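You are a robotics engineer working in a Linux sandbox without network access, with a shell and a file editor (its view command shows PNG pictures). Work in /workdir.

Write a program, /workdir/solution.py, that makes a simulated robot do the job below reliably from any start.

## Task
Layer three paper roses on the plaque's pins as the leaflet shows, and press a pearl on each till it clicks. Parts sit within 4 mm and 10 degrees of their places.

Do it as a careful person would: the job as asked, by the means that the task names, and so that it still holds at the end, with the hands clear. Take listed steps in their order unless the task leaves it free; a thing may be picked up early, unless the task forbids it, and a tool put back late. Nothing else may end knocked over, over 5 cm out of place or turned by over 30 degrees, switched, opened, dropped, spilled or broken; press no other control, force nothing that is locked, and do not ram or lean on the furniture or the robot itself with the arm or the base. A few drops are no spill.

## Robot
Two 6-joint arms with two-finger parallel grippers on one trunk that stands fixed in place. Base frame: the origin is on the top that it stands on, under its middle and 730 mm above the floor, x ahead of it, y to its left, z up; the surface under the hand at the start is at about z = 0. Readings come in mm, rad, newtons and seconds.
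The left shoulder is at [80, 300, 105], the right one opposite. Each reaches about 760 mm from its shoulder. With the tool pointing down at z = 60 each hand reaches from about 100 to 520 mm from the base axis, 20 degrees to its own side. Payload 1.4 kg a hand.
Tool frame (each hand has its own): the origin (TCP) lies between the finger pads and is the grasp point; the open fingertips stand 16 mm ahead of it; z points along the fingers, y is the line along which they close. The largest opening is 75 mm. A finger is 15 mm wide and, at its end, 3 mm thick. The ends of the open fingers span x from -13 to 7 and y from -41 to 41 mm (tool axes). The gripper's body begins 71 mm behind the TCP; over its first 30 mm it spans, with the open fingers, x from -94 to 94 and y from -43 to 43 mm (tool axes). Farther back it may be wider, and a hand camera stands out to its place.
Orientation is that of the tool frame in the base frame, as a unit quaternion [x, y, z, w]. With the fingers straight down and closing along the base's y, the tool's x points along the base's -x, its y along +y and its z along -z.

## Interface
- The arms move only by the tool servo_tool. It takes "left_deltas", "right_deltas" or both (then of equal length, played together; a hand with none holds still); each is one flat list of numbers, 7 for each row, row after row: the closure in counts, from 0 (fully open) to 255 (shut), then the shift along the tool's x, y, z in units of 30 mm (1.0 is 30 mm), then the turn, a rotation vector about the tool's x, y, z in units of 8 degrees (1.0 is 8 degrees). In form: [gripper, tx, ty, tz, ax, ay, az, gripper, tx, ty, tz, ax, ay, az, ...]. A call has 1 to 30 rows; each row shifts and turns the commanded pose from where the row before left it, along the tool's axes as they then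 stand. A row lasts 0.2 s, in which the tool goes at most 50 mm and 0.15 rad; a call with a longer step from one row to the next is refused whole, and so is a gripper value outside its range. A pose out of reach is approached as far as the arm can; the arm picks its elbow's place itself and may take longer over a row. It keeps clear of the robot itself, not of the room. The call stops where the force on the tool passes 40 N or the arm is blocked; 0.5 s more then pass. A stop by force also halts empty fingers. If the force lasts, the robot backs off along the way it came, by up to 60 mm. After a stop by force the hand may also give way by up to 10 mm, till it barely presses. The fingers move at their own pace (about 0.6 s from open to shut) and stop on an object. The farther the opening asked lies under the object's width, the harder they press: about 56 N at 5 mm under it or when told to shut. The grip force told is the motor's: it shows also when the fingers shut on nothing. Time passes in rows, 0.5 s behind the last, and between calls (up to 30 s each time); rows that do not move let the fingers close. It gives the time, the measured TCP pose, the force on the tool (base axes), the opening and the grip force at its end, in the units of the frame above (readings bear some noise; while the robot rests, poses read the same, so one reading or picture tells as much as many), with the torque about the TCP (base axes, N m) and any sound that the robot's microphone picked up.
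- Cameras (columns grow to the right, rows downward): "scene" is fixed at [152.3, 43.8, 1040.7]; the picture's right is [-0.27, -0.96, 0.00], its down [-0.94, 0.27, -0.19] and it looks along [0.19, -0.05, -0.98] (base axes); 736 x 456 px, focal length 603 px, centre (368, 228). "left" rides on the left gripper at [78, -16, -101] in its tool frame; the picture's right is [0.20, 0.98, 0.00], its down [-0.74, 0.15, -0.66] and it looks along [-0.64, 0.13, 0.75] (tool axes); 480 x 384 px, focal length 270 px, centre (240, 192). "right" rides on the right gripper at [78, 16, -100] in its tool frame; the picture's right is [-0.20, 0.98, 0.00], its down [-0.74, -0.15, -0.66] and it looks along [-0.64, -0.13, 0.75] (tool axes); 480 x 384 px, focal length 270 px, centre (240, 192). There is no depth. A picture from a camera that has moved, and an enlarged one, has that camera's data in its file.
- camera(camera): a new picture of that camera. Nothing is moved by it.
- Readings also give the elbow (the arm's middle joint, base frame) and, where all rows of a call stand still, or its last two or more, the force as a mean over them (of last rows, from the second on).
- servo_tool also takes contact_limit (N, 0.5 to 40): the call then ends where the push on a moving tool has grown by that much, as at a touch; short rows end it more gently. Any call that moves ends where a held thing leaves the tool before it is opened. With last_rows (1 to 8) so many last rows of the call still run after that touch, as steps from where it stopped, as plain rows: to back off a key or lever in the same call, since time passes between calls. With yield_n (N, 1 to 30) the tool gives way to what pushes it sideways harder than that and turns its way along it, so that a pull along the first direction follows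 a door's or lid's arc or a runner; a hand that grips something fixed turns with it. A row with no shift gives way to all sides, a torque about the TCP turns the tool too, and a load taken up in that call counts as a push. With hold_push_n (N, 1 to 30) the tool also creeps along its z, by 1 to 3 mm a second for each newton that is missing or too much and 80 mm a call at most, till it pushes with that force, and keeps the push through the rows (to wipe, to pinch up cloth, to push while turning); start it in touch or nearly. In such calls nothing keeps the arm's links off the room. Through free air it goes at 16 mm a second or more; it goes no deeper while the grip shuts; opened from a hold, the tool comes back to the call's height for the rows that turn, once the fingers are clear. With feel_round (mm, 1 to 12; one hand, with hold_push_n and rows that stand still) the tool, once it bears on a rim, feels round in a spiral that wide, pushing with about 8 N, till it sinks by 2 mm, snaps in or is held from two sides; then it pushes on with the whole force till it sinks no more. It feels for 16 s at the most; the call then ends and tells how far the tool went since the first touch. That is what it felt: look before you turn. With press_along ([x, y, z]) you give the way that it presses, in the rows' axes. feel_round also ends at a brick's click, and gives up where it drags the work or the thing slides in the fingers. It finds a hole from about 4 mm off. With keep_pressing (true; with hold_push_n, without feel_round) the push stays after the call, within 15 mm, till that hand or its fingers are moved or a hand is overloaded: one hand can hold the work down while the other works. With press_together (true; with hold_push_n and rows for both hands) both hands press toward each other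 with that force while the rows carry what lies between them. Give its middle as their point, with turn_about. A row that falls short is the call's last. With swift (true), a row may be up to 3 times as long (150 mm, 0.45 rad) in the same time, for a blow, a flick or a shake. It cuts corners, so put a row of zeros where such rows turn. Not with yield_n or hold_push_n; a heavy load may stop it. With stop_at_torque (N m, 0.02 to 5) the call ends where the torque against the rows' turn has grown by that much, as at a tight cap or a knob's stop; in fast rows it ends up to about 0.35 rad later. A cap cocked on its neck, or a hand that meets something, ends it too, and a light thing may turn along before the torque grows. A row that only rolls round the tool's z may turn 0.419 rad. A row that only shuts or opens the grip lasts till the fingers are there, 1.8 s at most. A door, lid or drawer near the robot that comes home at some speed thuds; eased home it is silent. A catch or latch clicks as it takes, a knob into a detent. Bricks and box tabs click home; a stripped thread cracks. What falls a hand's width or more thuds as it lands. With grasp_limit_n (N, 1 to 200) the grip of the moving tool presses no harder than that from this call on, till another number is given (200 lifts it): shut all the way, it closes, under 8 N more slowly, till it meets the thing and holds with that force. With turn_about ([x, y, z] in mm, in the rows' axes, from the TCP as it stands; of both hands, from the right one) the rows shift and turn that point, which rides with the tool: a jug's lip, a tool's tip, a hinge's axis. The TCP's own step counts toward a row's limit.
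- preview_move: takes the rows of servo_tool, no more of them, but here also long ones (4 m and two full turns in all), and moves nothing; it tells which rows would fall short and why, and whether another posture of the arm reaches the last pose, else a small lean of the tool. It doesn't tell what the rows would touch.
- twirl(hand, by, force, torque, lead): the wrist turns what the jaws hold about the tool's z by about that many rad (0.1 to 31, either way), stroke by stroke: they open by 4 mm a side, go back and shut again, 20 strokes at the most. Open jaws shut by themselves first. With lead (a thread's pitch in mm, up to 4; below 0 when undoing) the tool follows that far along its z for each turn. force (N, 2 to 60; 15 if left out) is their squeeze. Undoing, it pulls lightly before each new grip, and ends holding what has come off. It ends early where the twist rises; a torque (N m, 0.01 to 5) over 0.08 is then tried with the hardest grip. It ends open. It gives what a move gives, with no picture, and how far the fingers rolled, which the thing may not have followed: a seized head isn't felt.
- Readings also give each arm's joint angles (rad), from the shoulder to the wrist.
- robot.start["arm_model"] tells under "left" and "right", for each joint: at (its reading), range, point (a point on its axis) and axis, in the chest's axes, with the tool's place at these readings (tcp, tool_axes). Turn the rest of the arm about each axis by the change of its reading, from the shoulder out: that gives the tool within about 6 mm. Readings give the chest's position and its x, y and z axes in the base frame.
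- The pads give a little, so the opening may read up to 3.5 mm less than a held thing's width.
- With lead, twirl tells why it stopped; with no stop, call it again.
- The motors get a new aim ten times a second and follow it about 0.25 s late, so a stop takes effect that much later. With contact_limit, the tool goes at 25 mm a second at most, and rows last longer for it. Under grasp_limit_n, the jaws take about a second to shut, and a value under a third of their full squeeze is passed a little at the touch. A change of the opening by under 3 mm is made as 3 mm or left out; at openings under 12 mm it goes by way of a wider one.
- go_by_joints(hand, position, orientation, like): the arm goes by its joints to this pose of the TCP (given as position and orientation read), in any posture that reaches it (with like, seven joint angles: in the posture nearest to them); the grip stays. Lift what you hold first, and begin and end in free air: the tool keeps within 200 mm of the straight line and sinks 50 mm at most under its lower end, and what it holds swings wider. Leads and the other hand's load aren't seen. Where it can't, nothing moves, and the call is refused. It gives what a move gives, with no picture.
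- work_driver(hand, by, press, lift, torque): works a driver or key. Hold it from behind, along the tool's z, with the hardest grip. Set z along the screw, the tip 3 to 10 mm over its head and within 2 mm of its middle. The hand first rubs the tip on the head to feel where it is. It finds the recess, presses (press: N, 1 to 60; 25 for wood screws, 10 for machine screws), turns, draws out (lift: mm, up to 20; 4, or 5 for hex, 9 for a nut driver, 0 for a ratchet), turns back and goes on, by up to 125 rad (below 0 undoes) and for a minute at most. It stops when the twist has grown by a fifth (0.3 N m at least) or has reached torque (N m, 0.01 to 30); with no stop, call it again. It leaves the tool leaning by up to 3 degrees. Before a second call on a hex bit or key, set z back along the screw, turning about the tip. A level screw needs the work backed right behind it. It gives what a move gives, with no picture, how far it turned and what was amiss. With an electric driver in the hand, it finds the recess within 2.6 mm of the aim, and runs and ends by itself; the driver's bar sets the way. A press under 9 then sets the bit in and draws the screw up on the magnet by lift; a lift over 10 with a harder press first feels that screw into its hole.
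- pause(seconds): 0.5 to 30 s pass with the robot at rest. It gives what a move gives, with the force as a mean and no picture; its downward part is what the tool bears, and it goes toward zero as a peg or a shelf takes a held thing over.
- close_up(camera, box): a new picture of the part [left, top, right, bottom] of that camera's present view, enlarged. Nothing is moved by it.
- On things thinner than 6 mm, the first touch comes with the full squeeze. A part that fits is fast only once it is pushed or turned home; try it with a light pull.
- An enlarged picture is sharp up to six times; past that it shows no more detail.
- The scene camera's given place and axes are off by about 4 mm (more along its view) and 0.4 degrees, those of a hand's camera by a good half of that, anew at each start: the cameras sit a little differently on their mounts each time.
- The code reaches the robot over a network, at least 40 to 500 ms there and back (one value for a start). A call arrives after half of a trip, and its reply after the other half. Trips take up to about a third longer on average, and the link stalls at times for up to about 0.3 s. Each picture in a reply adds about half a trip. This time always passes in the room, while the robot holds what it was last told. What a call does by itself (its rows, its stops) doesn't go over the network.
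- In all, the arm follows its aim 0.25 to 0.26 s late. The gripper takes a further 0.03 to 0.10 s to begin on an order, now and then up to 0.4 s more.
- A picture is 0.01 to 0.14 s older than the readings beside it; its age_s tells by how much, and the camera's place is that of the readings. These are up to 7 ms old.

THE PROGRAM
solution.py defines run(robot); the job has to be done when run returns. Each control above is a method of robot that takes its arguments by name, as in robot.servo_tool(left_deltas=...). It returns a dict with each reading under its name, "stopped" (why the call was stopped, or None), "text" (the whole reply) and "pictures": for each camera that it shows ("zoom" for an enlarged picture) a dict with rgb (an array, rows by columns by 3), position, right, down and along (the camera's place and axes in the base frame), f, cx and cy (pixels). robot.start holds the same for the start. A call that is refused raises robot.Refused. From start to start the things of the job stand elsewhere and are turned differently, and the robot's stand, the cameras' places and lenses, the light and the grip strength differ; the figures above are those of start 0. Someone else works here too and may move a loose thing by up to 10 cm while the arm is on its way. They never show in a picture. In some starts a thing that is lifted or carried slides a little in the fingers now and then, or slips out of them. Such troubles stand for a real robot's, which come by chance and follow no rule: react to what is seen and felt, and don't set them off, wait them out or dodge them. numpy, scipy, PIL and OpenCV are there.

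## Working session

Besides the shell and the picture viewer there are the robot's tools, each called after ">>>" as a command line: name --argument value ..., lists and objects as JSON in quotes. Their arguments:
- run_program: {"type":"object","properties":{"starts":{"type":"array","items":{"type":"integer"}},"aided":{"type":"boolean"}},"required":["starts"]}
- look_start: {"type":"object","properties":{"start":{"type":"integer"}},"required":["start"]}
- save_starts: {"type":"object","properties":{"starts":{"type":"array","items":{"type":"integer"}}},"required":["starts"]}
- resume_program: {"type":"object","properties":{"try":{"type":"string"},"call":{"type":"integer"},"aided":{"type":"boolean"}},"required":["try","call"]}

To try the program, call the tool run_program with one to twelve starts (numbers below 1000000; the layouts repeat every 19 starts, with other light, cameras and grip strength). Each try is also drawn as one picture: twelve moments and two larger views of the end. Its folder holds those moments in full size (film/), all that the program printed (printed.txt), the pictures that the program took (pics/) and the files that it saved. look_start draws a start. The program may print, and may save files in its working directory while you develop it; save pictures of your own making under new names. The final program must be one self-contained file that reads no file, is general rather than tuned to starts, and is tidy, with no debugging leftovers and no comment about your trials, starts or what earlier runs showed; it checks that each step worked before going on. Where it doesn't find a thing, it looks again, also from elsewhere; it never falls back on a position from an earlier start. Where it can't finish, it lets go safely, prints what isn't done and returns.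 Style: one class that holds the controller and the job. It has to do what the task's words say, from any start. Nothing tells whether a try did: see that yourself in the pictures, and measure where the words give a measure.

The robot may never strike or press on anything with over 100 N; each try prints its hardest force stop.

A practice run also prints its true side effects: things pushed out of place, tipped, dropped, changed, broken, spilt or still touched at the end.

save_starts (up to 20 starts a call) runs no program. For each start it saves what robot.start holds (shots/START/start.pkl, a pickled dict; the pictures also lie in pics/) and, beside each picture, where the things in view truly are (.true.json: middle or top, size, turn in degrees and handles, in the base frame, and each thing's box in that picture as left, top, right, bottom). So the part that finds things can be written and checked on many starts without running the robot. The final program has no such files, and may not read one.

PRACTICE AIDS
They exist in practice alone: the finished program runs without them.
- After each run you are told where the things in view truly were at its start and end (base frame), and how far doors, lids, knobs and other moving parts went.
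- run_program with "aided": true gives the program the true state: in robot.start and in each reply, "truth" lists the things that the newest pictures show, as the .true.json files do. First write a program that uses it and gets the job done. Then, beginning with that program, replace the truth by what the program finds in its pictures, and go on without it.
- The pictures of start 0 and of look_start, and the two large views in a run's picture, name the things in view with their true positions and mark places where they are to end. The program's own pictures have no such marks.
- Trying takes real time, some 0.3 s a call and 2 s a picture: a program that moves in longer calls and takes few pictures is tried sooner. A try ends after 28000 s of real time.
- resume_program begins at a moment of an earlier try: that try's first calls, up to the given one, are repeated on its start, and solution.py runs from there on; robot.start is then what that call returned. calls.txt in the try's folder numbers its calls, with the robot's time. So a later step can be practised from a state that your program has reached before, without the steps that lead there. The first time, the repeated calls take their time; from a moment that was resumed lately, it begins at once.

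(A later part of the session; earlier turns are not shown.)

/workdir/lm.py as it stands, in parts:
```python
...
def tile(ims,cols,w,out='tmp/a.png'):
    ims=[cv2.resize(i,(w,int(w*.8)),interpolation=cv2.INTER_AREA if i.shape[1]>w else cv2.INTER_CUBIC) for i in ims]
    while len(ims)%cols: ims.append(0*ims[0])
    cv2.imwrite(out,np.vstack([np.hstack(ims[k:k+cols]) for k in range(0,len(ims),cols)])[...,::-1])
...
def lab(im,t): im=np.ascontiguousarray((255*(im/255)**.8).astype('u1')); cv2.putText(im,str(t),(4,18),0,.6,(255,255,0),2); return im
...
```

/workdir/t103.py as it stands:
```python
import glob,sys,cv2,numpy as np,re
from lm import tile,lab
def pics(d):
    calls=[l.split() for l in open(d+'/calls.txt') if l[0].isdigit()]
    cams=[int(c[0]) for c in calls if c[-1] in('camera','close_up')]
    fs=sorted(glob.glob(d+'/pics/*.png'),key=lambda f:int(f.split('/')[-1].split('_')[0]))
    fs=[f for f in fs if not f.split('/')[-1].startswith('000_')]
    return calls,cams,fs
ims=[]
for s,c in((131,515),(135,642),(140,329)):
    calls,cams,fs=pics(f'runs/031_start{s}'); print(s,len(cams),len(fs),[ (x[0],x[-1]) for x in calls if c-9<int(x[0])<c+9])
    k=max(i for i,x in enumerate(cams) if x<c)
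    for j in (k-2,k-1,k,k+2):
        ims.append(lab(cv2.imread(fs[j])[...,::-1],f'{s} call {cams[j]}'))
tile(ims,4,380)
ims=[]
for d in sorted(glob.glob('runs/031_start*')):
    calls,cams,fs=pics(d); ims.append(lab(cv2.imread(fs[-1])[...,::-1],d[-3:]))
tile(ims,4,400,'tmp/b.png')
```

View /workdir/tmp/a.png

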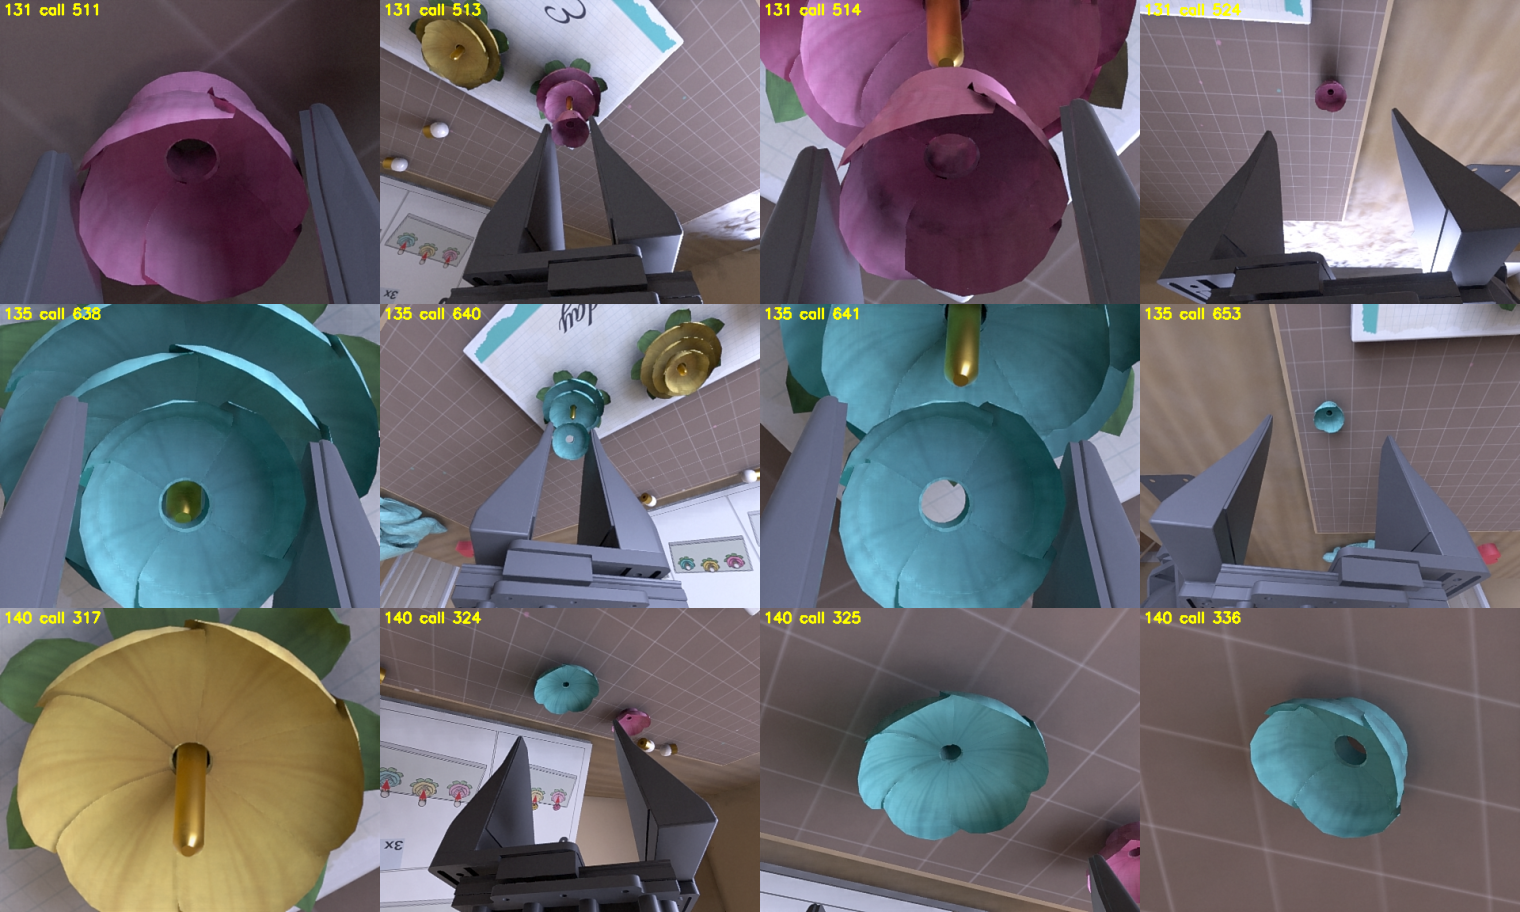

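View /workdir/tmp/b.png

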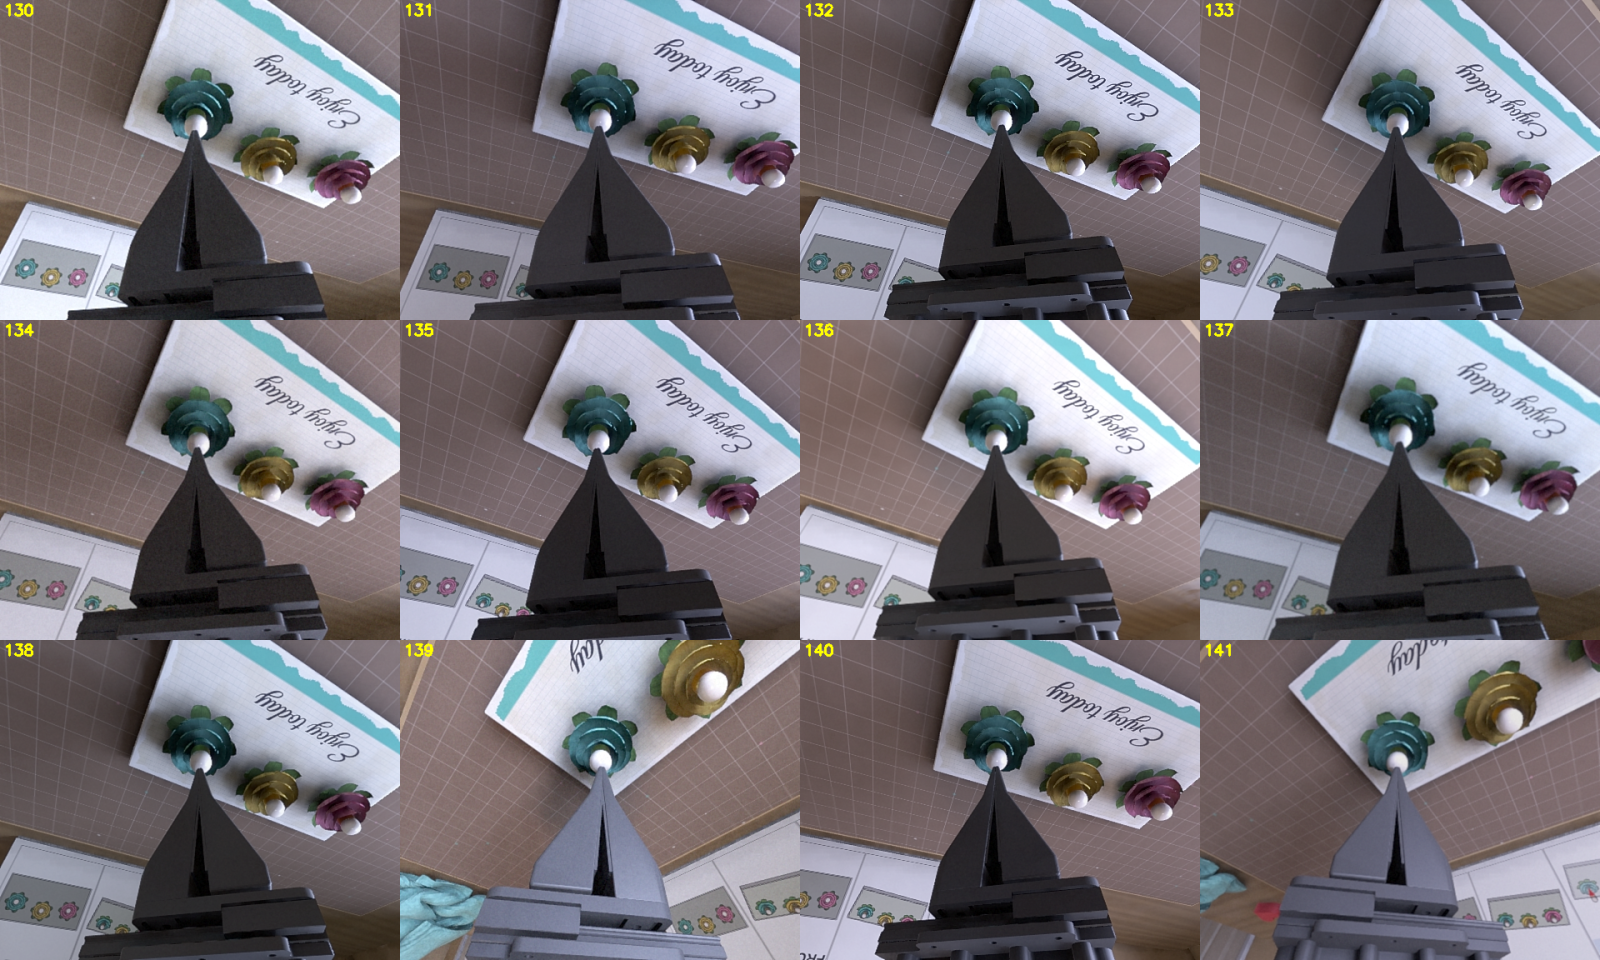

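```bash
cd /workdir; cat > t104.py <<'E'
import glob,cv2,re,numpy as np
from lm import tile,lab
exec(open('t103.py').read().split('ims=[]')[0])
for d in sorted(glob.glob('runs/031_start*')):
    calls,cams,fs=pics(d); s=''.join(dict(servo_tool='s',camera='c',close_up='z',go_by_joints='G',pause='P')[c[-1]] for c in calls)
    print(d[-3:],[(m.end(),m.group()) for m in re.finditer('[cz][sP]{2,}G',s)])
calls,cams,fs=pics('runs/031_start140')
sel=[j for j,c in enumerate(cams) if 334<c<375]; print([(cams[j],fs[j].split('_')[-1][0]) for j in sel]); print([(c[0],c[1]) for c in calls[324:336]])
tile([lab(cv2.imread(fs[j])[...,::-1],cams[j]) for j in sel if 'zoom' not in fs[j]][:8],4,380)
E
python t104.py
```

```text
130 [(291, 'zssG'), (503, 'zssG'), (643, 'zssG'), (746, 'csssssssssG'), (914, 'cssssssssssG')]
131 [(119, 'zssG'), (257, 'zssG'), (517, 'zPsG'), (533, 'zssG'), (719, 'zssG'), (796, 'csssssssssssssG'), (881, 'csssssssssssG'), (965, 'cssssssssG')]
132 [(197, 'zssG'), (266, 'zssG'), (308, 'zssG'), (661, 'zssG'), (764, 'cssssssssssG'), (950, 'cssssssssssG')]
133 [(354, 'zssG'), (734, 'zssG'), (874, 'csssssssssssG'), (956, 'csssssssssssssG')]
134 [(377, 'zssG'), (555, 'zssG'), (599, 'zssG'), (621, 'zssG'), (837, 'cssssssssssG'), (1002, 'csssssssssssG')]
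135 [(441, 'zssG'), (644, 'zPsG'), (663, 'zssG'), (916, 'cssssssssssssG'), (1013, 'csssssssssssG')]
136 [(260, 'zssG'), (646, 'zssG'), (812, 'cssssssssssssG'), (919, 'cssssssssssssG')]
137 [(233, 'zssG'), (421, 'zssG'), (566, 'zssG'), (767, 'cssssssG'), (828, 'csssssssssG')]
138 [(270, 'zssG'), (446, 'zssG'), (460, 'zssG'), (629, 'zssG'), (857, 'zsssG'), (948, 'zsssG'), (963, 'cssssssssssG')]
139 [(74, 'zssG'), (176, 'zssG'), (260, 'zssG'), (279, 'zssG'), (528, 'zssG'), (638, 'zssG'), (681, 'zssG'), (765, 'csssssssG'), (935, 'cssssssssssG')]
140 [(262, 'zssG'), (320, 'zssG'), (332, 'zsssPssG'), (825, 'csssssssssssG'), (890, 'cssssssssssssG'), (909, 'zssG'), (960, 'cssssssssG')]
141 [(72, 'zssG'), (228, 'zssG'), (413, 'zssG'), (530, 'zssG'), (547, 'zssG'), (773, 'cssssssssG'), (945, 'csssssssssssssG')]
[(335, 'r'), (336, 'z'), (337, 'z'), (340, 'r'), (341, 'z'), (346, 'r'), (351, 'r'), (352, 'z'), (355, 'r'), (356, 'z'), (358, 'r'), (359, 'z'), (362, 'r'), (363, 'z'), (365, 'r'), (366, 'z'), (368, 'r'), (369, 'z'), (371, 'r'), (373, 'r')]
[('325', '398.8'), ('326', '401.6'), ('327', '404.8'), ('328', '409.6'), ('329', '411.0'), ('330', '412.8'), ('331', '414.5'), ('332', '415.3'), ('333', '418.1'), ('334', '419.0'), ('335', '419.1'), ('336', '419.4')]
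```

View /workdir/tmp/a.png

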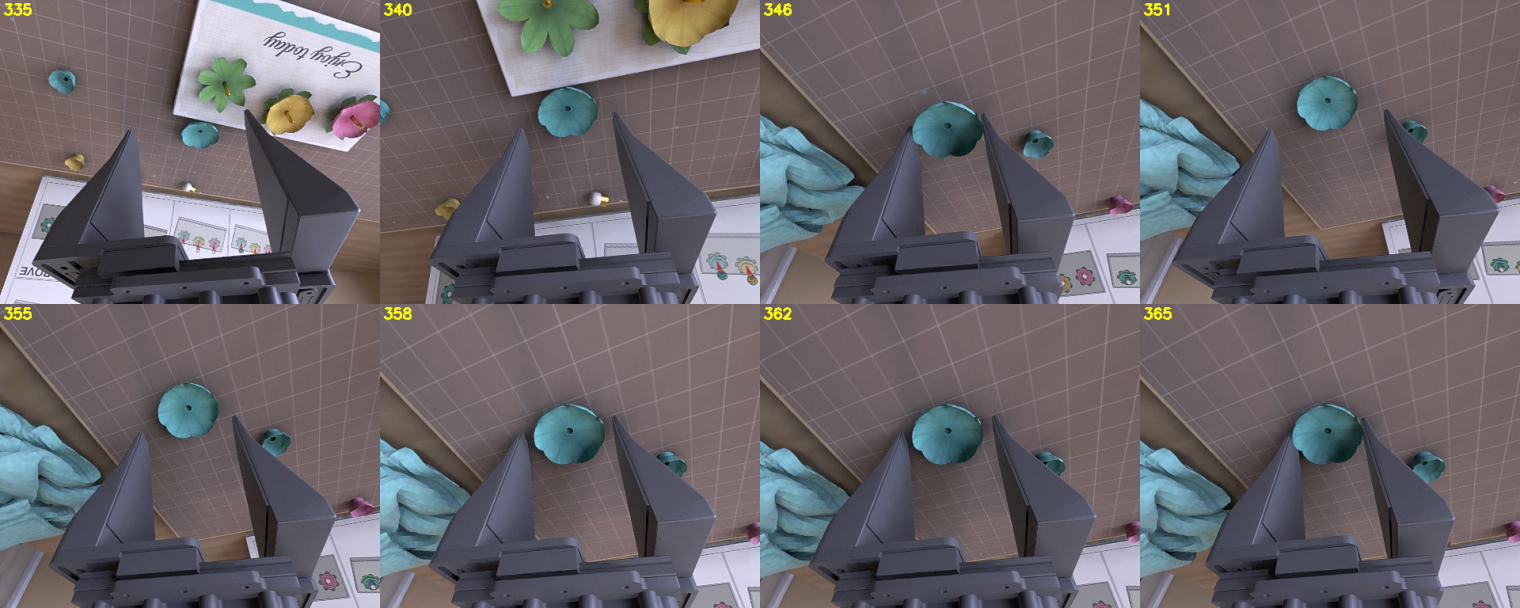

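>>> run_program --starts '[142,143,144,145,146,147,148]'

```text
start 142: the program ran to its end; ended at 1337 s after 913 calls; force stops 0; side effects: none; picture: runs/032_start142/film.png
truly, at the start (base frame, mm): green leaf layer middle [458.0, 305.0, 16.0], turned -9.0 degrees; green leaf layer middle [490.0, -347.0, 16.0], turned -68.0 degrees; green leaf layer middle [383.0, -270.0, 16.0], turned -83.0 degrees; large pink petal layer middle [347.0, -406.0, 16.0], turned -174.0 degrees; large yellow petal layer middle [319.0, 336.0, 13.0], turned -110.0 degrees; large teal petal layer middle [374.0, 146.0, 16.0], turned 56.0 degrees; medium pink petal layer middle [530.0, 133.0, 16.0], turned -107.0 degrees; medium yellow petal layer middle [312.0, -217.0, 16.0], turned -166.0 degrees; medium teal petal layer middle [268.0, 141.0, 16.0], turned 174.0 degrees; small pink petal layer middle [499.0, -97.0, 16.0], turned 42.0 degrees; small yellow petal layer middle [505.0, -10.0, 16.0], turned -126.0 degrees; small teal petal layer middle [527.0, -154.0, 16.0], turned 153.0 degrees; pearl cap middle [413.0, -68.0, 16.0], turned -57.0 degrees; pearl cap middle [416.0, -12.0, 16.0], turned 96.0 degrees; pearl cap middle [524.0, -201.0, 16.0], turned 107.0 degrees; wooden heart middle [499.0, -510.0, 9.0], turned -75.0 degrees
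truly, at the end (base frame, mm): green leaf layer middle [341.0, 22.0, 30.0], turned -54.0 degrees; green leaf layer middle [342.0, -123.0, 30.0], turned -57.0 degrees; green leaf layer middle [353.0, -50.0, 30.0], turned -43.0 degrees; large pink petal layer middle [341.0, 21.0, 36.0], turned -103.0 degrees; large yellow petal layer middle [353.0, -50.0, 36.0], turned 104.0 degrees; large teal petal layer middle [342.0, -121.0, 36.0], turned 29.0 degrees; medium pink petal layer middle [341.0, 22.0, 41.0], turned -146.0 degrees; medium yellow petal layer middle [354.0, -50.0, 41.0], turned -148.0 degrees; medium teal petal layer middle [341.0, -122.0, 41.0], turned 21.0 degrees; small pink petal layer middle [341.0, 22.0, 47.0], turned 79.0 degrees; small yellow petal layer middle [354.0, -51.0, 47.0], turned -106.0 degrees; small teal petal layer middle [341.0, -123.0, 47.0], turned 178.0 degrees; pearl cap middle [354.0, -50.0, 55.0], turned 23.0 degrees; pearl cap middle [342.0, 22.0, 55.0], turned -20.0 degrees; pearl cap middle [342.0, -122.0, 55.0], turned 1.0 degrees; teal t-shirt middle [338.0, -550.0, 33.0], its own corners (two of the hem, then the upper outer ends) [[259.0, -497.0, 2.0], [434.0, -477.0, 5.0], [405.0, -545.0, 1.0], [316.0, -553.0, 1.0]], the middle of its top edge [402.0, -567.0, 2.0], 18% lying open
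The pink rose is done.
The yellow rose is done.
The teal rose is done.

start 143: the program ran to its end; ended at 1261 s after 932 calls; force stops 0; side effects: none; picture: runs/032_start143/film.png
truly, at the start (base frame, mm): green leaf layer middle [414.0, 242.0, 16.0], turned 48.0 degrees; green leaf layer middle [373.0, -440.0, 16.0], turned 33.0 degrees; green leaf layer middle [393.0, -268.0, 16.0], turned -58.0 degrees; large pink petal layer middle [470.0, -374.0, 16.0], turned 141.0 degrees; large yellow petal layer middle [185.0, 193.0, 7.0], turned 39.0 degrees; large teal petal layer middle [530.0, 80.0, 16.0], turned -177.0 degrees; medium pink petal layer middle [447.0, 74.0, 16.0], turned -13.0 degrees; medium yellow petal layer middle [232.0, -257.0, 16.0], turned -56.0 degrees; medium teal petal layer middle [531.0, 144.0, 16.0], turned -21.0 degrees; small pink petal layer middle [427.0, -103.0, 16.0], turned -68.0 degrees; small yellow petal layer middle [477.0, -58.0, 16.0], turned 162.0 degrees; small teal petal layer middle [505.0, -217.0, 16.0], turned 64.0 degrees; pearl cap middle [559.0, -283.0, 9.0], turned -28.0 degrees; pearl cap middle [530.0, -179.0, 16.0], turned 137.0 degrees; pearl cap middle [488.0, 129.0, 16.0], turned 1.0 degrees; brown project board middle [380.0, -100.0, 5.0], turned -90.0 degrees
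truly, at the end (base frame, mm): green leaf layer middle [353.0, -100.0, 30.0], turned 6.0 degrees; green leaf layer middle [342.0, -28.0, 30.0], turned 97.0 degrees; green leaf layer middle [341.0, -172.0, 30.0], turned -16.0 degrees; large pink petal layer middle [341.0, -28.0, 36.0], turned -147.0 degrees; large yellow petal layer middle [354.0, -101.0, 36.0], turned 32.0 degrees; large teal petal layer middle [341.0, -173.0, 36.0], turned -170.0 degrees; medium pink petal layer middle [341.0, -28.0, 41.0], turned -32.0 degrees; medium yellow petal layer middle [353.0, -100.0, 41.0], turned -23.0 degrees; medium teal petal layer middle [341.0, -173.0, 41.0], turned -84.0 degrees; small pink petal layer middle [341.0, -28.0, 47.0], turned -34.0 degrees; small yellow petal layer middle [353.0, -100.0, 47.0], turned 44.0 degrees; small teal petal layer middle [341.0, -172.0, 47.0], turned -11.0 degrees; pearl cap middle [354.0, -100.0, 55.0], turned -164.0 degrees; pearl cap middle [342.0, -28.0, 55.0], turned 24.0 degrees; pearl cap middle [342.0, -172.0, 55.0], turned -26.0 degrees; teal t-shirt middle [338.0, -600.0, 33.0], its own corners (two of the hem, then the upper outer ends) [[259.0, -547.0, 2.0], [434.0, -527.0, 5.0], [405.0, -595.0, 1.0], [316.0, -603.0, 1.0]], the middle of its top edge [402.0, -617.0, 2.0], 18% lying open
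The pink rose is done.
The yellow rose is done.
The teal rose is done.

start 144: the program ran to its end; ended at 1422 s after 972 calls; force stops 0; side effects: none; picture: runs/032_start144/film.png
truly, at the start (base frame, mm): green leaf layer middle [292.0, 303.0, 16.0], turned -154.0 degrees; green leaf layer middle [380.0, -192.0, 16.0], turned 10.0 degrees; green leaf layer middle [498.0, -40.0, 16.0], turned -46.0 degrees; large pink petal layer middle [473.0, -209.0, 16.0], turned -124.0 degrees; large yellow petal layer middle [481.0, 431.0, 16.0], turned -133.0 degrees; large teal petal layer middle [460.0, 295.0, 16.0], turned -176.0 degrees; medium pink petal layer middle [387.0, 278.0, 16.0], turned 157.0 degrees; medium yellow petal layer middle [210.0, 204.0, 11.0], turned 27.0 degrees; medium teal petal layer middle [261.0, 475.0, 16.0], turned -85.0 degrees; small pink petal layer middle [479.0, 114.0, 16.0], turned 45.0 degrees; small yellow petal layer middle [548.0, 243.0, 10.0], turned 93.0 degrees; small teal petal layer middle [391.0, -116.0, 16.0], turned 91.0 degrees; pearl cap middle [447.0, 70.0, 16.0], turned -141.0 degrees; pearl cap middle [507.0, 236.0, 16.0], turned -2.0 degrees; pearl cap middle [498.0, 180.0, 16.0], turned 31.0 degrees; teal t-shirt middle [338.0, -400.0, 33.0], its own corners (two of the hem, then the upper outer ends) [[259.0, -347.0, 2.0], [434.0, -327.0, 5.0], [405.0, -395.0, 1.0], [316.0, -403.0, 1.0]], the middle of its top edge [402.0, -417.0, 2.0], 18% lying open
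truly, at the end (base frame, mm): green leaf layer middle [341.0, 173.0, 30.0], turned -175.0 degrees; green leaf layer middle [341.0, 29.0, 30.0], turned 40.0 degrees; green leaf layer middle [353.0, 100.0, 30.0], turned -23.0 degrees; large pink petal layer middle [341.0, 173.0, 36.0], turned -81.0 degrees; large yellow petal layer middle [353.0, 101.0, 36.0], turned 153.0 degrees; large teal petal layer middle [341.0, 29.0, 36.0], turned 140.0 degrees; medium pink petal layer middle [341.0, 173.0, 41.0], turned 132.0 degrees; medium yellow petal layer middle [353.0, 101.0, 41.0], turned 22.0 degrees; medium teal petal layer middle [341.0, 29.0, 41.0], turned -170.0 degrees; small pink petal layer middle [341.0, 173.0, 47.0], turned -38.0 degrees; small yellow petal layer middle [353.0, 101.0, 47.0], turned 67.0 degrees; small teal petal layer middle [341.0, 29.0, 47.0], turned 82.0 degrees; pearl cap middle [342.0, 172.0, 55.0], turned 27.0 degrees; pearl cap middle [354.0, 100.0, 55.0], turned 22.0 degrees; pearl cap middle [342.0, 28.0, 55.0], turned -25.0 degrees; teal t-shirt middle [338.0, -400.0, 33.0], its own corners (two of the hem, then the upper outer ends) [[259.0, -347.0, 2.0], [434.0, -327.0, 5.0], [405.0, -395.0, 1.0], [316.0, -403.0, 1.0]], the middle of its top edge [402.0, -417.0, 2.0], 18% lying open
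The pink rose is done.
The yellow rose is done.
The teal rose is done.

start 145: the program ran to its end; ended at 1342 s after 959 calls; force stops 0; side effects: none; picture: runs/032_start145/film.png
truly, at the start (base frame, mm): green leaf layer middle [417.0, 291.0, 11.0], turned -153.0 degrees; green leaf layer middle [458.0, -249.0, 16.0], turned -84.0 degrees; large pink petal layer middle [413.0, -366.0, 16.0], turned 83.0 degrees; large teal petal layer middle [451.0, 17.0, 16.0], turned 76.0 degrees; medium pink petal layer middle [510.0, -122.0, 16.0], turned 16.0 degrees; medium yellow petal layer middle [474.0, -344.0, 16.0], turned 92.0 degrees; medium teal petal layer middle [531.0, 152.0, 16.0], turned 159.0 degrees; small pink petal layer middle [537.0, 1.0, 16.0], turned -124.0 degrees; small teal petal layer middle [509.0, -187.0, 16.0], turned -66.0 degrees; pearl cap middle [420.0, 76.0, 16.0], turned 178.0 degrees; pearl cap middle [529.0, -285.0, 16.0], turned 111.0 degrees; pearl cap middle [436.0, -142.0, 16.0], turned -162.0 degrees; brown project board middle [380.0, -100.0, 5.0], turned -90.0 degrees; wall plaque middle [330.0, -100.0, 31.0], turned -90.0 degrees; wooden heart middle [499.0, -560.0, 9.0], turned -75.0 degrees; teal t-shirt middle [338.0, -600.0, 33.0], its own corners (two of the hem, then the upper outer ends) [[259.0, -547.0, 2.0], [434.0, -527.0, 5.0], [405.0, -595.0, 1.0], [316.0, -603.0, 1.0]], the middle of its top edge [402.0, -617.0, 2.0], 18% lying open
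truly, at the end (base frame, mm): green leaf layer middle [342.0, -172.0, 30.0], turned -150.0 degrees; green leaf layer middle [341.0, -29.0, 30.0], turned -60.0 degrees; green leaf layer middle [353.0, -100.0, 30.0], turned -62.0 degrees; large pink petal layer middle [341.0, -29.0, 36.0], turned 135.0 degrees; large yellow petal layer middle [353.0, -100.0, 36.0], turned -96.0 degrees; large teal petal layer middle [341.0, -172.0, 36.0], turned 57.0 degrees; medium pink petal layer middle [342.0, -28.0, 41.0], turned 39.0 degrees; medium yellow petal layer middle [353.0, -100.0, 41.0], turned 134.0 degrees; medium teal petal layer middle [341.0, -172.0, 41.0], turned 92.0 degrees; small pink petal layer middle [341.0, -28.0, 47.0], turned -109.0 degrees; small teal petal layer middle [341.0, -172.0, 47.0], turned 56.0 degrees; pearl cap middle [342.0, -172.0, 55.0], turned -42.0 degrees; pearl cap middle [342.0, -28.0, 55.0], turned -12.0 degrees; teal t-shirt middle [338.0, -600.0, 33.0], its own corners (two of the hem, then the upper outer ends) [[259.0, -547.0, 2.0], [434.0, -527.0, 5.0], [405.0, -595.0, 1.0], [316.0, -603.0, 1.0]], the middle of its top edge [402.0, -617.0, 2.0], 18% lying open; wall plaque middle [330.0, -100.0, 31.0], turned -90.0 degrees; wooden heart middle [499.0, -560.0, 9.0], turned -75.0 degrees
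truly, parts that move: window handle turns from 0 (shut) to 90 (open) degrees: 0 at the start, 0 to 0 on the way, 0 at the end
The pink rose is done.
The yellow rose is done.
The teal rose is done.

start 146: the program ran to its end; ended at 1267 s after 967 calls; force stops 0; side effects: none; picture: runs/032_start146/film.png
truly, at the start (base frame, mm): green leaf layer middle [465.0, 201.0, 16.0], turned -3.0 degrees; green leaf layer middle [309.0, -355.0, 16.0], turned -117.0 degrees; green leaf layer middle [471.0, -307.0, 16.0], turned -29.0 degrees; large pink petal layer middle [140.0, -208.0, 7.0], turned -169.0 degrees; large yellow petal layer middle [185.0, 162.0, 7.0], turned -160.0 degrees; large teal petal layer middle [480.0, 88.0, 16.0], turned 65.0 degrees; medium pink petal layer middle [387.0, 118.0, 16.0], turned -129.0 degrees; medium yellow petal layer middle [513.0, -407.0, 16.0], turned 30.0 degrees; medium teal petal layer middle [340.0, 274.0, 16.0], turned 140.0 degrees; small pink petal layer middle [508.0, -144.0, 16.0], turned -156.0 degrees; small yellow petal layer middle [459.0, -164.0, 16.0], turned 3.0 degrees; small teal petal layer middle [342.0, -258.0, 16.0], turned 1.0 degrees; pearl cap middle [427.0, -48.0, 16.0], turned -176.0 degrees; pearl cap middle [465.0, -212.0, 16.0], turned -101.0 degrees; pearl cap middle [549.0, -314.0, 7.0], turned -135.0 degrees; brown project board middle [380.0, -100.0, 5.0], turned -90.0 degrees
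truly, at the end (base frame, mm): green leaf layer middle [341.0, -172.0, 30.0], turned -75.0 degrees; green leaf layer middle [342.0, -29.0, 30.0], turned -61.0 degrees; green leaf layer middle [353.0, -100.0, 30.0], turned 6.0 degrees; large pink petal layer middle [341.0, -29.0, 36.0], turned -169.0 degrees; large yellow petal layer middle [353.0, -100.0, 36.0], turned -154.0 degrees; large teal petal layer middle [341.0, -172.0, 36.0], turned 56.0 degrees; medium pink petal layer middle [341.0, -28.0, 41.0], turned -149.0 degrees; medium yellow petal layer middle [353.0, -100.0, 41.0], turned 95.0 degrees; medium teal petal layer middle [341.0, -172.0, 41.0], turned 68.0 degrees; small pink petal layer middle [341.0, -29.0, 47.0], turned -32.0 degrees; small yellow petal layer middle [353.0, -100.0, 47.0], turned 20.0 degrees; small teal petal layer middle [341.0, -172.0, 47.0], turned 16.0 degrees; pearl cap middle [354.0, -100.0, 55.0], turned -170.0 degrees; pearl cap middle [342.0, -28.0, 55.0], turned -10.0 degrees; pearl cap middle [342.0, -172.0, 55.0], turned -35.0 degrees; teal t-shirt middle [338.0, -600.0, 33.0], its own corners (two of the hem, then the upper outer ends) [[259.0, -547.0, 2.0], [434.0, -527.0, 5.0], [405.0, -595.0, 1.0], [316.0, -603.0, 1.0]], the middle of its top edge [402.0, -617.0, 2.0], 18% lying open
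The pink rose is done.
The yellow rose is done.
The teal rose is done.

start 147: the program ran to its end; ended at 1637 s after 969 calls; force stops 0; side effects: none; picture: runs/032_start147/film.png
truly, at the start (base frame, mm): green leaf layer middle [475.0, 285.0, 16.0], turned 126.0 degrees; green leaf layer middle [267.0, -322.0, 16.0], turned 94.0 degrees; green leaf layer middle [455.0, -190.0, 16.0], turned 164.0 degrees; large pink petal layer middle [343.0, -278.0, 16.0], turned 102.0 degrees; large yellow petal layer middle [184.0, 257.0, 7.0], turned 113.0 degrees; large teal petal layer middle [477.0, 174.0, 16.0], turned 2.0 degrees; medium pink petal layer middle [347.0, 172.0, 16.0], turned 71.0 degrees; medium yellow petal layer middle [269.0, -215.0, 16.0], turned -74.0 degrees; medium teal petal layer middle [256.0, 269.0, 16.0], turned -113.0 degrees; small pink petal layer middle [502.0, -4.0, 16.0], turned 31.0 degrees; small yellow petal layer middle [526.0, -99.0, 16.0], turned 123.0 degrees; small teal petal layer middle [377.0, -220.0, 16.0], turned -142.0 degrees; pearl cap middle [551.0, 180.0, 7.0], turned -16.0 degrees; pearl cap middle [501.0, 123.0, 16.0], turned 88.0 degrees; pearl cap middle [519.0, -197.0, 16.0], turned 135.0 degrees; wooden heart middle [499.0, -460.0, 9.0], turned -75.0 degrees
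truly, at the end (base frame, mm): green leaf layer middle [342.0, 72.0, 30.0], turned 86.0 degrees; green leaf layer middle [341.0, -72.0, 30.0], turned -176.0 degrees; green leaf layer middle [353.0, 0.0, 30.0], turned -162.0 degrees; large pink petal layer middle [341.0, 72.0, 36.0], turned 143.0 degrees; large yellow petal layer middle [354.0, 0.0, 36.0], turned 68.0 degrees; large teal petal layer middle [341.0, -72.0, 36.0], turned -32.0 degrees; medium pink petal layer middle [341.0, 73.0, 41.0], turned 60.0 degrees; medium yellow petal layer middle [353.0, 0.0, 41.0], turned -51.0 degrees; medium teal petal layer middle [341.0, -72.0, 41.0], turned 173.0 degrees; small pink petal layer middle [341.0, 72.0, 47.0], turned 28.0 degrees; small yellow petal layer middle [353.0, 1.0, 47.0], turned 117.0 degrees; small teal petal layer middle [341.0, -72.0, 47.0], turned -114.0 degrees; pearl cap middle [354.0, 0.0, 55.0], turned -119.0 degrees; pearl cap middle [342.0, 72.0, 55.0], turned 38.0 degrees; pearl cap middle [342.0, -72.0, 55.0], turned 9.0 degrees; teal t-shirt middle [338.0, -500.0, 33.0], its own corners (two of the hem, then the upper outer ends) [[259.0, -447.0, 2.0], [434.0, -427.0, 5.0], [405.0, -495.0, 1.0], [316.0, -503.0, 1.0]], the middle of its top edge [402.0, -517.0, 2.0], 18% lying open
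The pink rose is done.
The yellow rose is done.
The teal rose is done.

start 148: the program ran to its end; ended at 1525 s after 1138 calls; force stops 0; side effects: none; picture: runs/032_start148/film.png
truly, at the start (base frame, mm): green leaf layer middle [225.0, 223.0, 16.0], turned 21.0 degrees; green leaf layer middle [503.0, -294.0, 16.0], turned -26.0 degrees; green leaf layer middle [455.0, -190.0, 16.0], turned 164.0 degrees; large pink petal layer middle [285.0, -240.0, 16.0], turned 125.0 degrees; large yellow petal layer middle [536.0, 259.0, 16.0], turned -141.0 degrees; large teal petal layer middle [439.0, -106.0, 16.0], turned 129.0 degrees; medium pink petal layer middle [452.0, 84.0, 16.0], turned -172.0 degrees; medium yellow petal layer middle [265.0, -332.0, 16.0], turned -111.0 degrees; medium teal petal layer middle [280.0, 317.0, 16.0], turned 17.0 degrees; small pink petal layer middle [377.0, -227.0, 16.0], turned -122.0 degrees; small yellow petal layer middle [496.0, 2.0, 16.0], turned 149.0 degrees; small teal petal layer middle [370.0, -158.0, 16.0], turned -138.0 degrees; pearl cap middle [531.0, -128.0, 16.0], turned -94.0 degrees; pearl cap middle [535.0, -13.0, 16.0], turned -74.0 degrees; pearl cap middle [537.0, 202.0, 16.0], turned -68.0 degrees; wooden heart middle [499.0, -460.0, 9.0], turned -75.0 degrees
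truly, at the end (base frame, mm): green leaf layer middle [342.0, 72.0, 30.0], turned 3.0 degrees; green leaf layer middle [342.0, -73.0, 30.0], turned 35.0 degrees; green leaf layer middle [354.0, 0.0, 30.0], turned -168.0 degrees; large pink petal layer middle [341.0, 71.0, 36.0], turned 176.0 degrees; large yellow petal layer middle [353.0, 0.0, 36.0], turned -176.0 degrees; large teal petal layer middle [342.0, -72.0, 36.0], turned 141.0 degrees; medium pink petal layer middle [342.0, 73.0, 41.0], turned 179.0 degrees; medium yellow petal layer middle [353.0, 0.0, 41.0], turned -120.0 degrees; medium teal petal layer middle [341.0, -73.0, 41.0], turned 72.0 degrees; small pink petal layer middle [341.0, 72.0, 47.0], turned -53.0 degrees; small yellow petal layer middle [353.0, 0.0, 47.0], turned 150.0 degrees; small teal petal layer middle [341.0, -73.0, 47.0], turned -109.0 degrees; pearl cap middle [354.0, 0.0, 55.0], turned 111.0 degrees; pearl cap middle [342.0, -72.0, 55.0], turned 120.0 degrees; pearl cap middle [342.0, 72.0, 55.0], turned -18.0 degrees; teal t-shirt middle [338.0, -500.0, 33.0], its own corners (two of the hem, then the upper outer ends) [[259.0, -447.0, 2.0], [434.0, -427.0, 5.0], [405.0, -495.0, 1.0], [316.0, -503.0, 1.0]], the middle of its top edge [402.0, -517.0, 2.0], 18% lying open
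The pink rose is done.
The yellow rose is done.
The teal rose is done.
```

```bash
cd /workdir; cat > t105.py <<'E'
import glob,cv2,re,numpy as np
from lm import tile,lab
exec(open('t103.py').read().split('ims=[]')[0])
ims=[];last=[]
for d in sorted(glob.glob('runs/032_start*')):
    calls,cams,fs=pics(d); s=''.join(dict(servo_tool='s',camera='c',close_up='z',go_by_joints='G',pause='P')[c[-1]] for c in calls)
    print(d[-3:],[(m.end(),m.group()) for m in re.finditer('[cz][sP]{2,}G',s) if m.group()!='zssG'])
    for m in re.finditer('P',s):
        k=max(i for i,x in enumerate(cams) if x<m.end())
        for j in (k-2,k,k+1,k+2): ims.append(lab(cv2.imread(fs[j])[...,::-1],f'{d[-3:]} call {cams[j]}'))
    last.append(lab(cv2.imread(fs[-1])[...,::-1],d[-3:]))
    if d.endswith('145'): big=cv2.imread(fs[-1])[60:300,190:490,::-1]
tile(last+[lab(big,'145 enlarged')],4,380,'tmp/b.png')
tile(ims,4,300)
E
python t105.py; cmp solution.py runs/032_start145/solution.py && cmp solution.py final.py && echo same
```

```text
142 [(759, 'cssssssssssssG'), (913, 'cssssssssG')]
143 [(932, 'csssssssssG')]
144 [(525, 'zPsG'), (972, 'cssssssssssssG')]
145 [(959, 'cssssssssG')]
146 [(810, 'cssssssssssssG'), (967, 'cssssssssG')]
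147 [(881, 'cssssssssssG'), (969, 'csssssssssG')]
148 [(450, 'zPsG'), (611, 'csPsG'), (963, 'cssssssssssG'), (1063, 'cssssssssssssG'), (1138, 'csssssG')]
same
```

View /workdir/tmp/b.png

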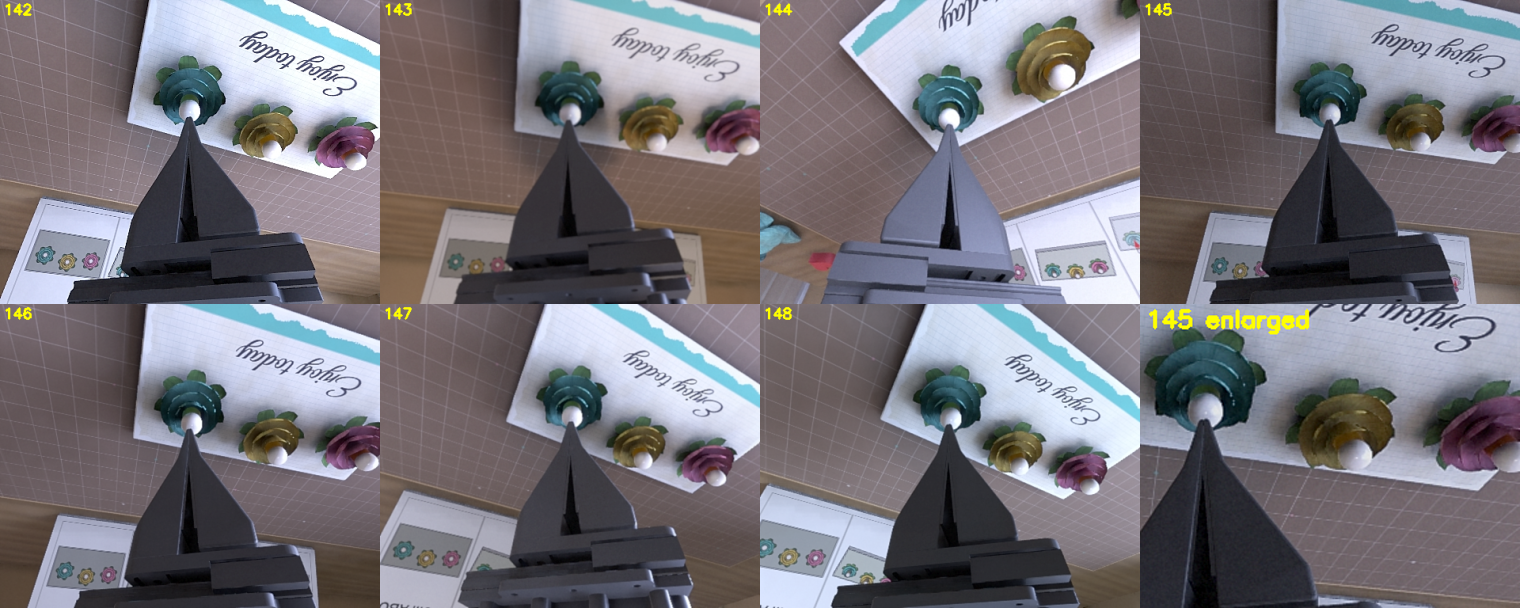

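View /workdir/tmp/a.png

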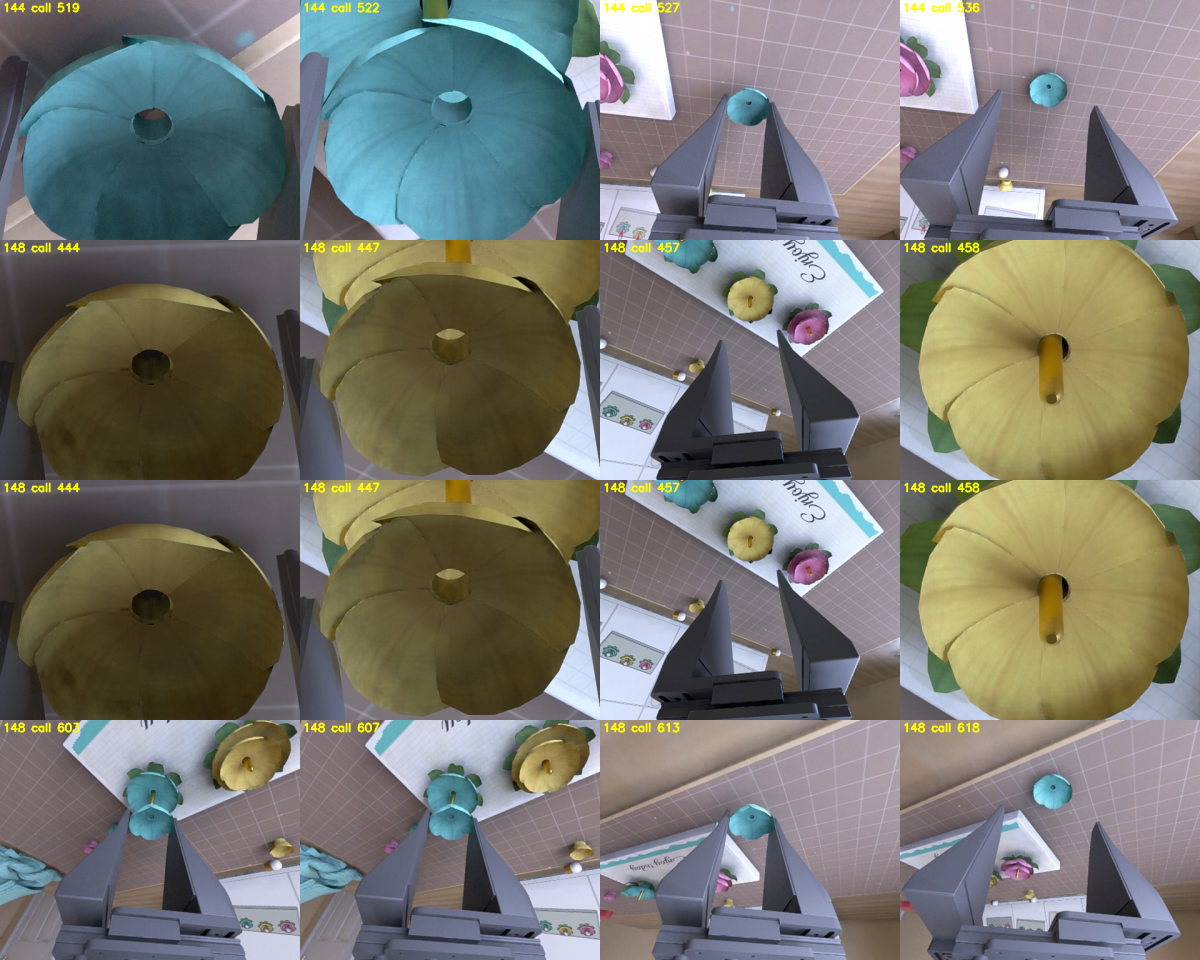

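```bash
cd /workdir; cat > t106.py <<'E'
import glob,cv2,re,numpy as np
from lm import tile,lab
exec(open('t103.py').read().split('ims=[]')[0])
calls,cams,fs=pics('runs/032_start148')
print(' '.join(f'{c[0]}:{c[-1][:2]}' for c in calls[445:490]))
sel=[j for j,c in enumerate(cams) if 458<c<520 and 'zoom' not in fs[j]]
tile([lab(cv2.imread(fs[j])[...,::-1],cams[j]) for j in sel][:8],4,320)
E
python t106.py
```

```text
446:ca 447:cl 448:pa 449:se 450:go 451:se 452:pa 453:se 454:se 455:go 456:se 457:ca 458:cl 459:ca 460:cl 461:se 462:se 463:ca 464:cl 465:se 466:se 467:ca 468:cl 469:se 470:se 471:ca 472:cl 473:se 474:se 475:se 476:se 477:ca 478:cl 479:se 480:se 481:se 482:se 483:ca 484:cl 485:se 486:se 487:se 488:ca 489:cl 490:se
```

View /workdir/tmp/a.png

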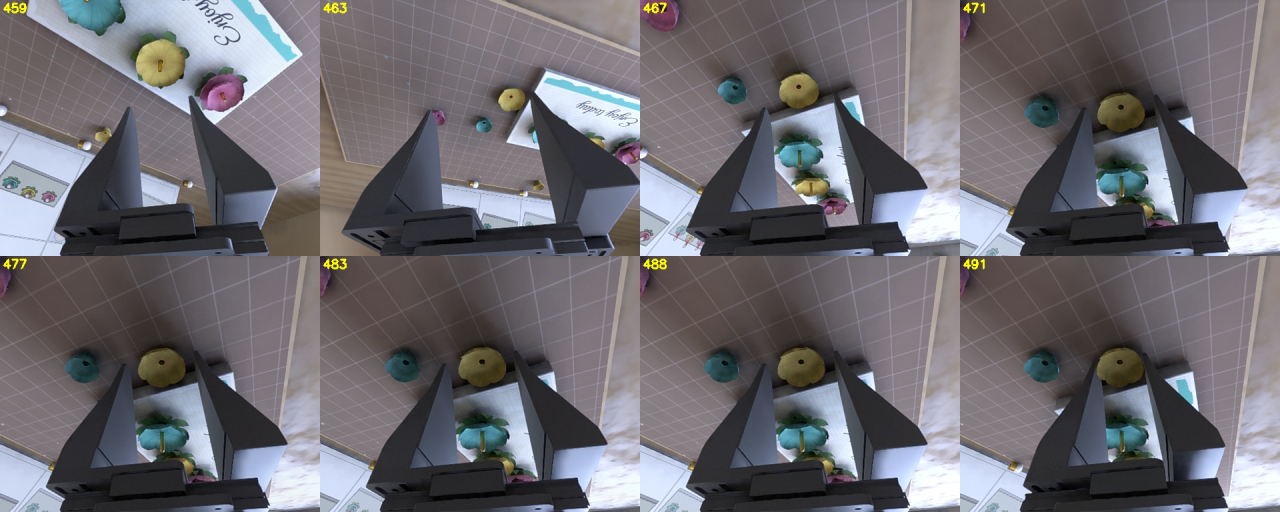

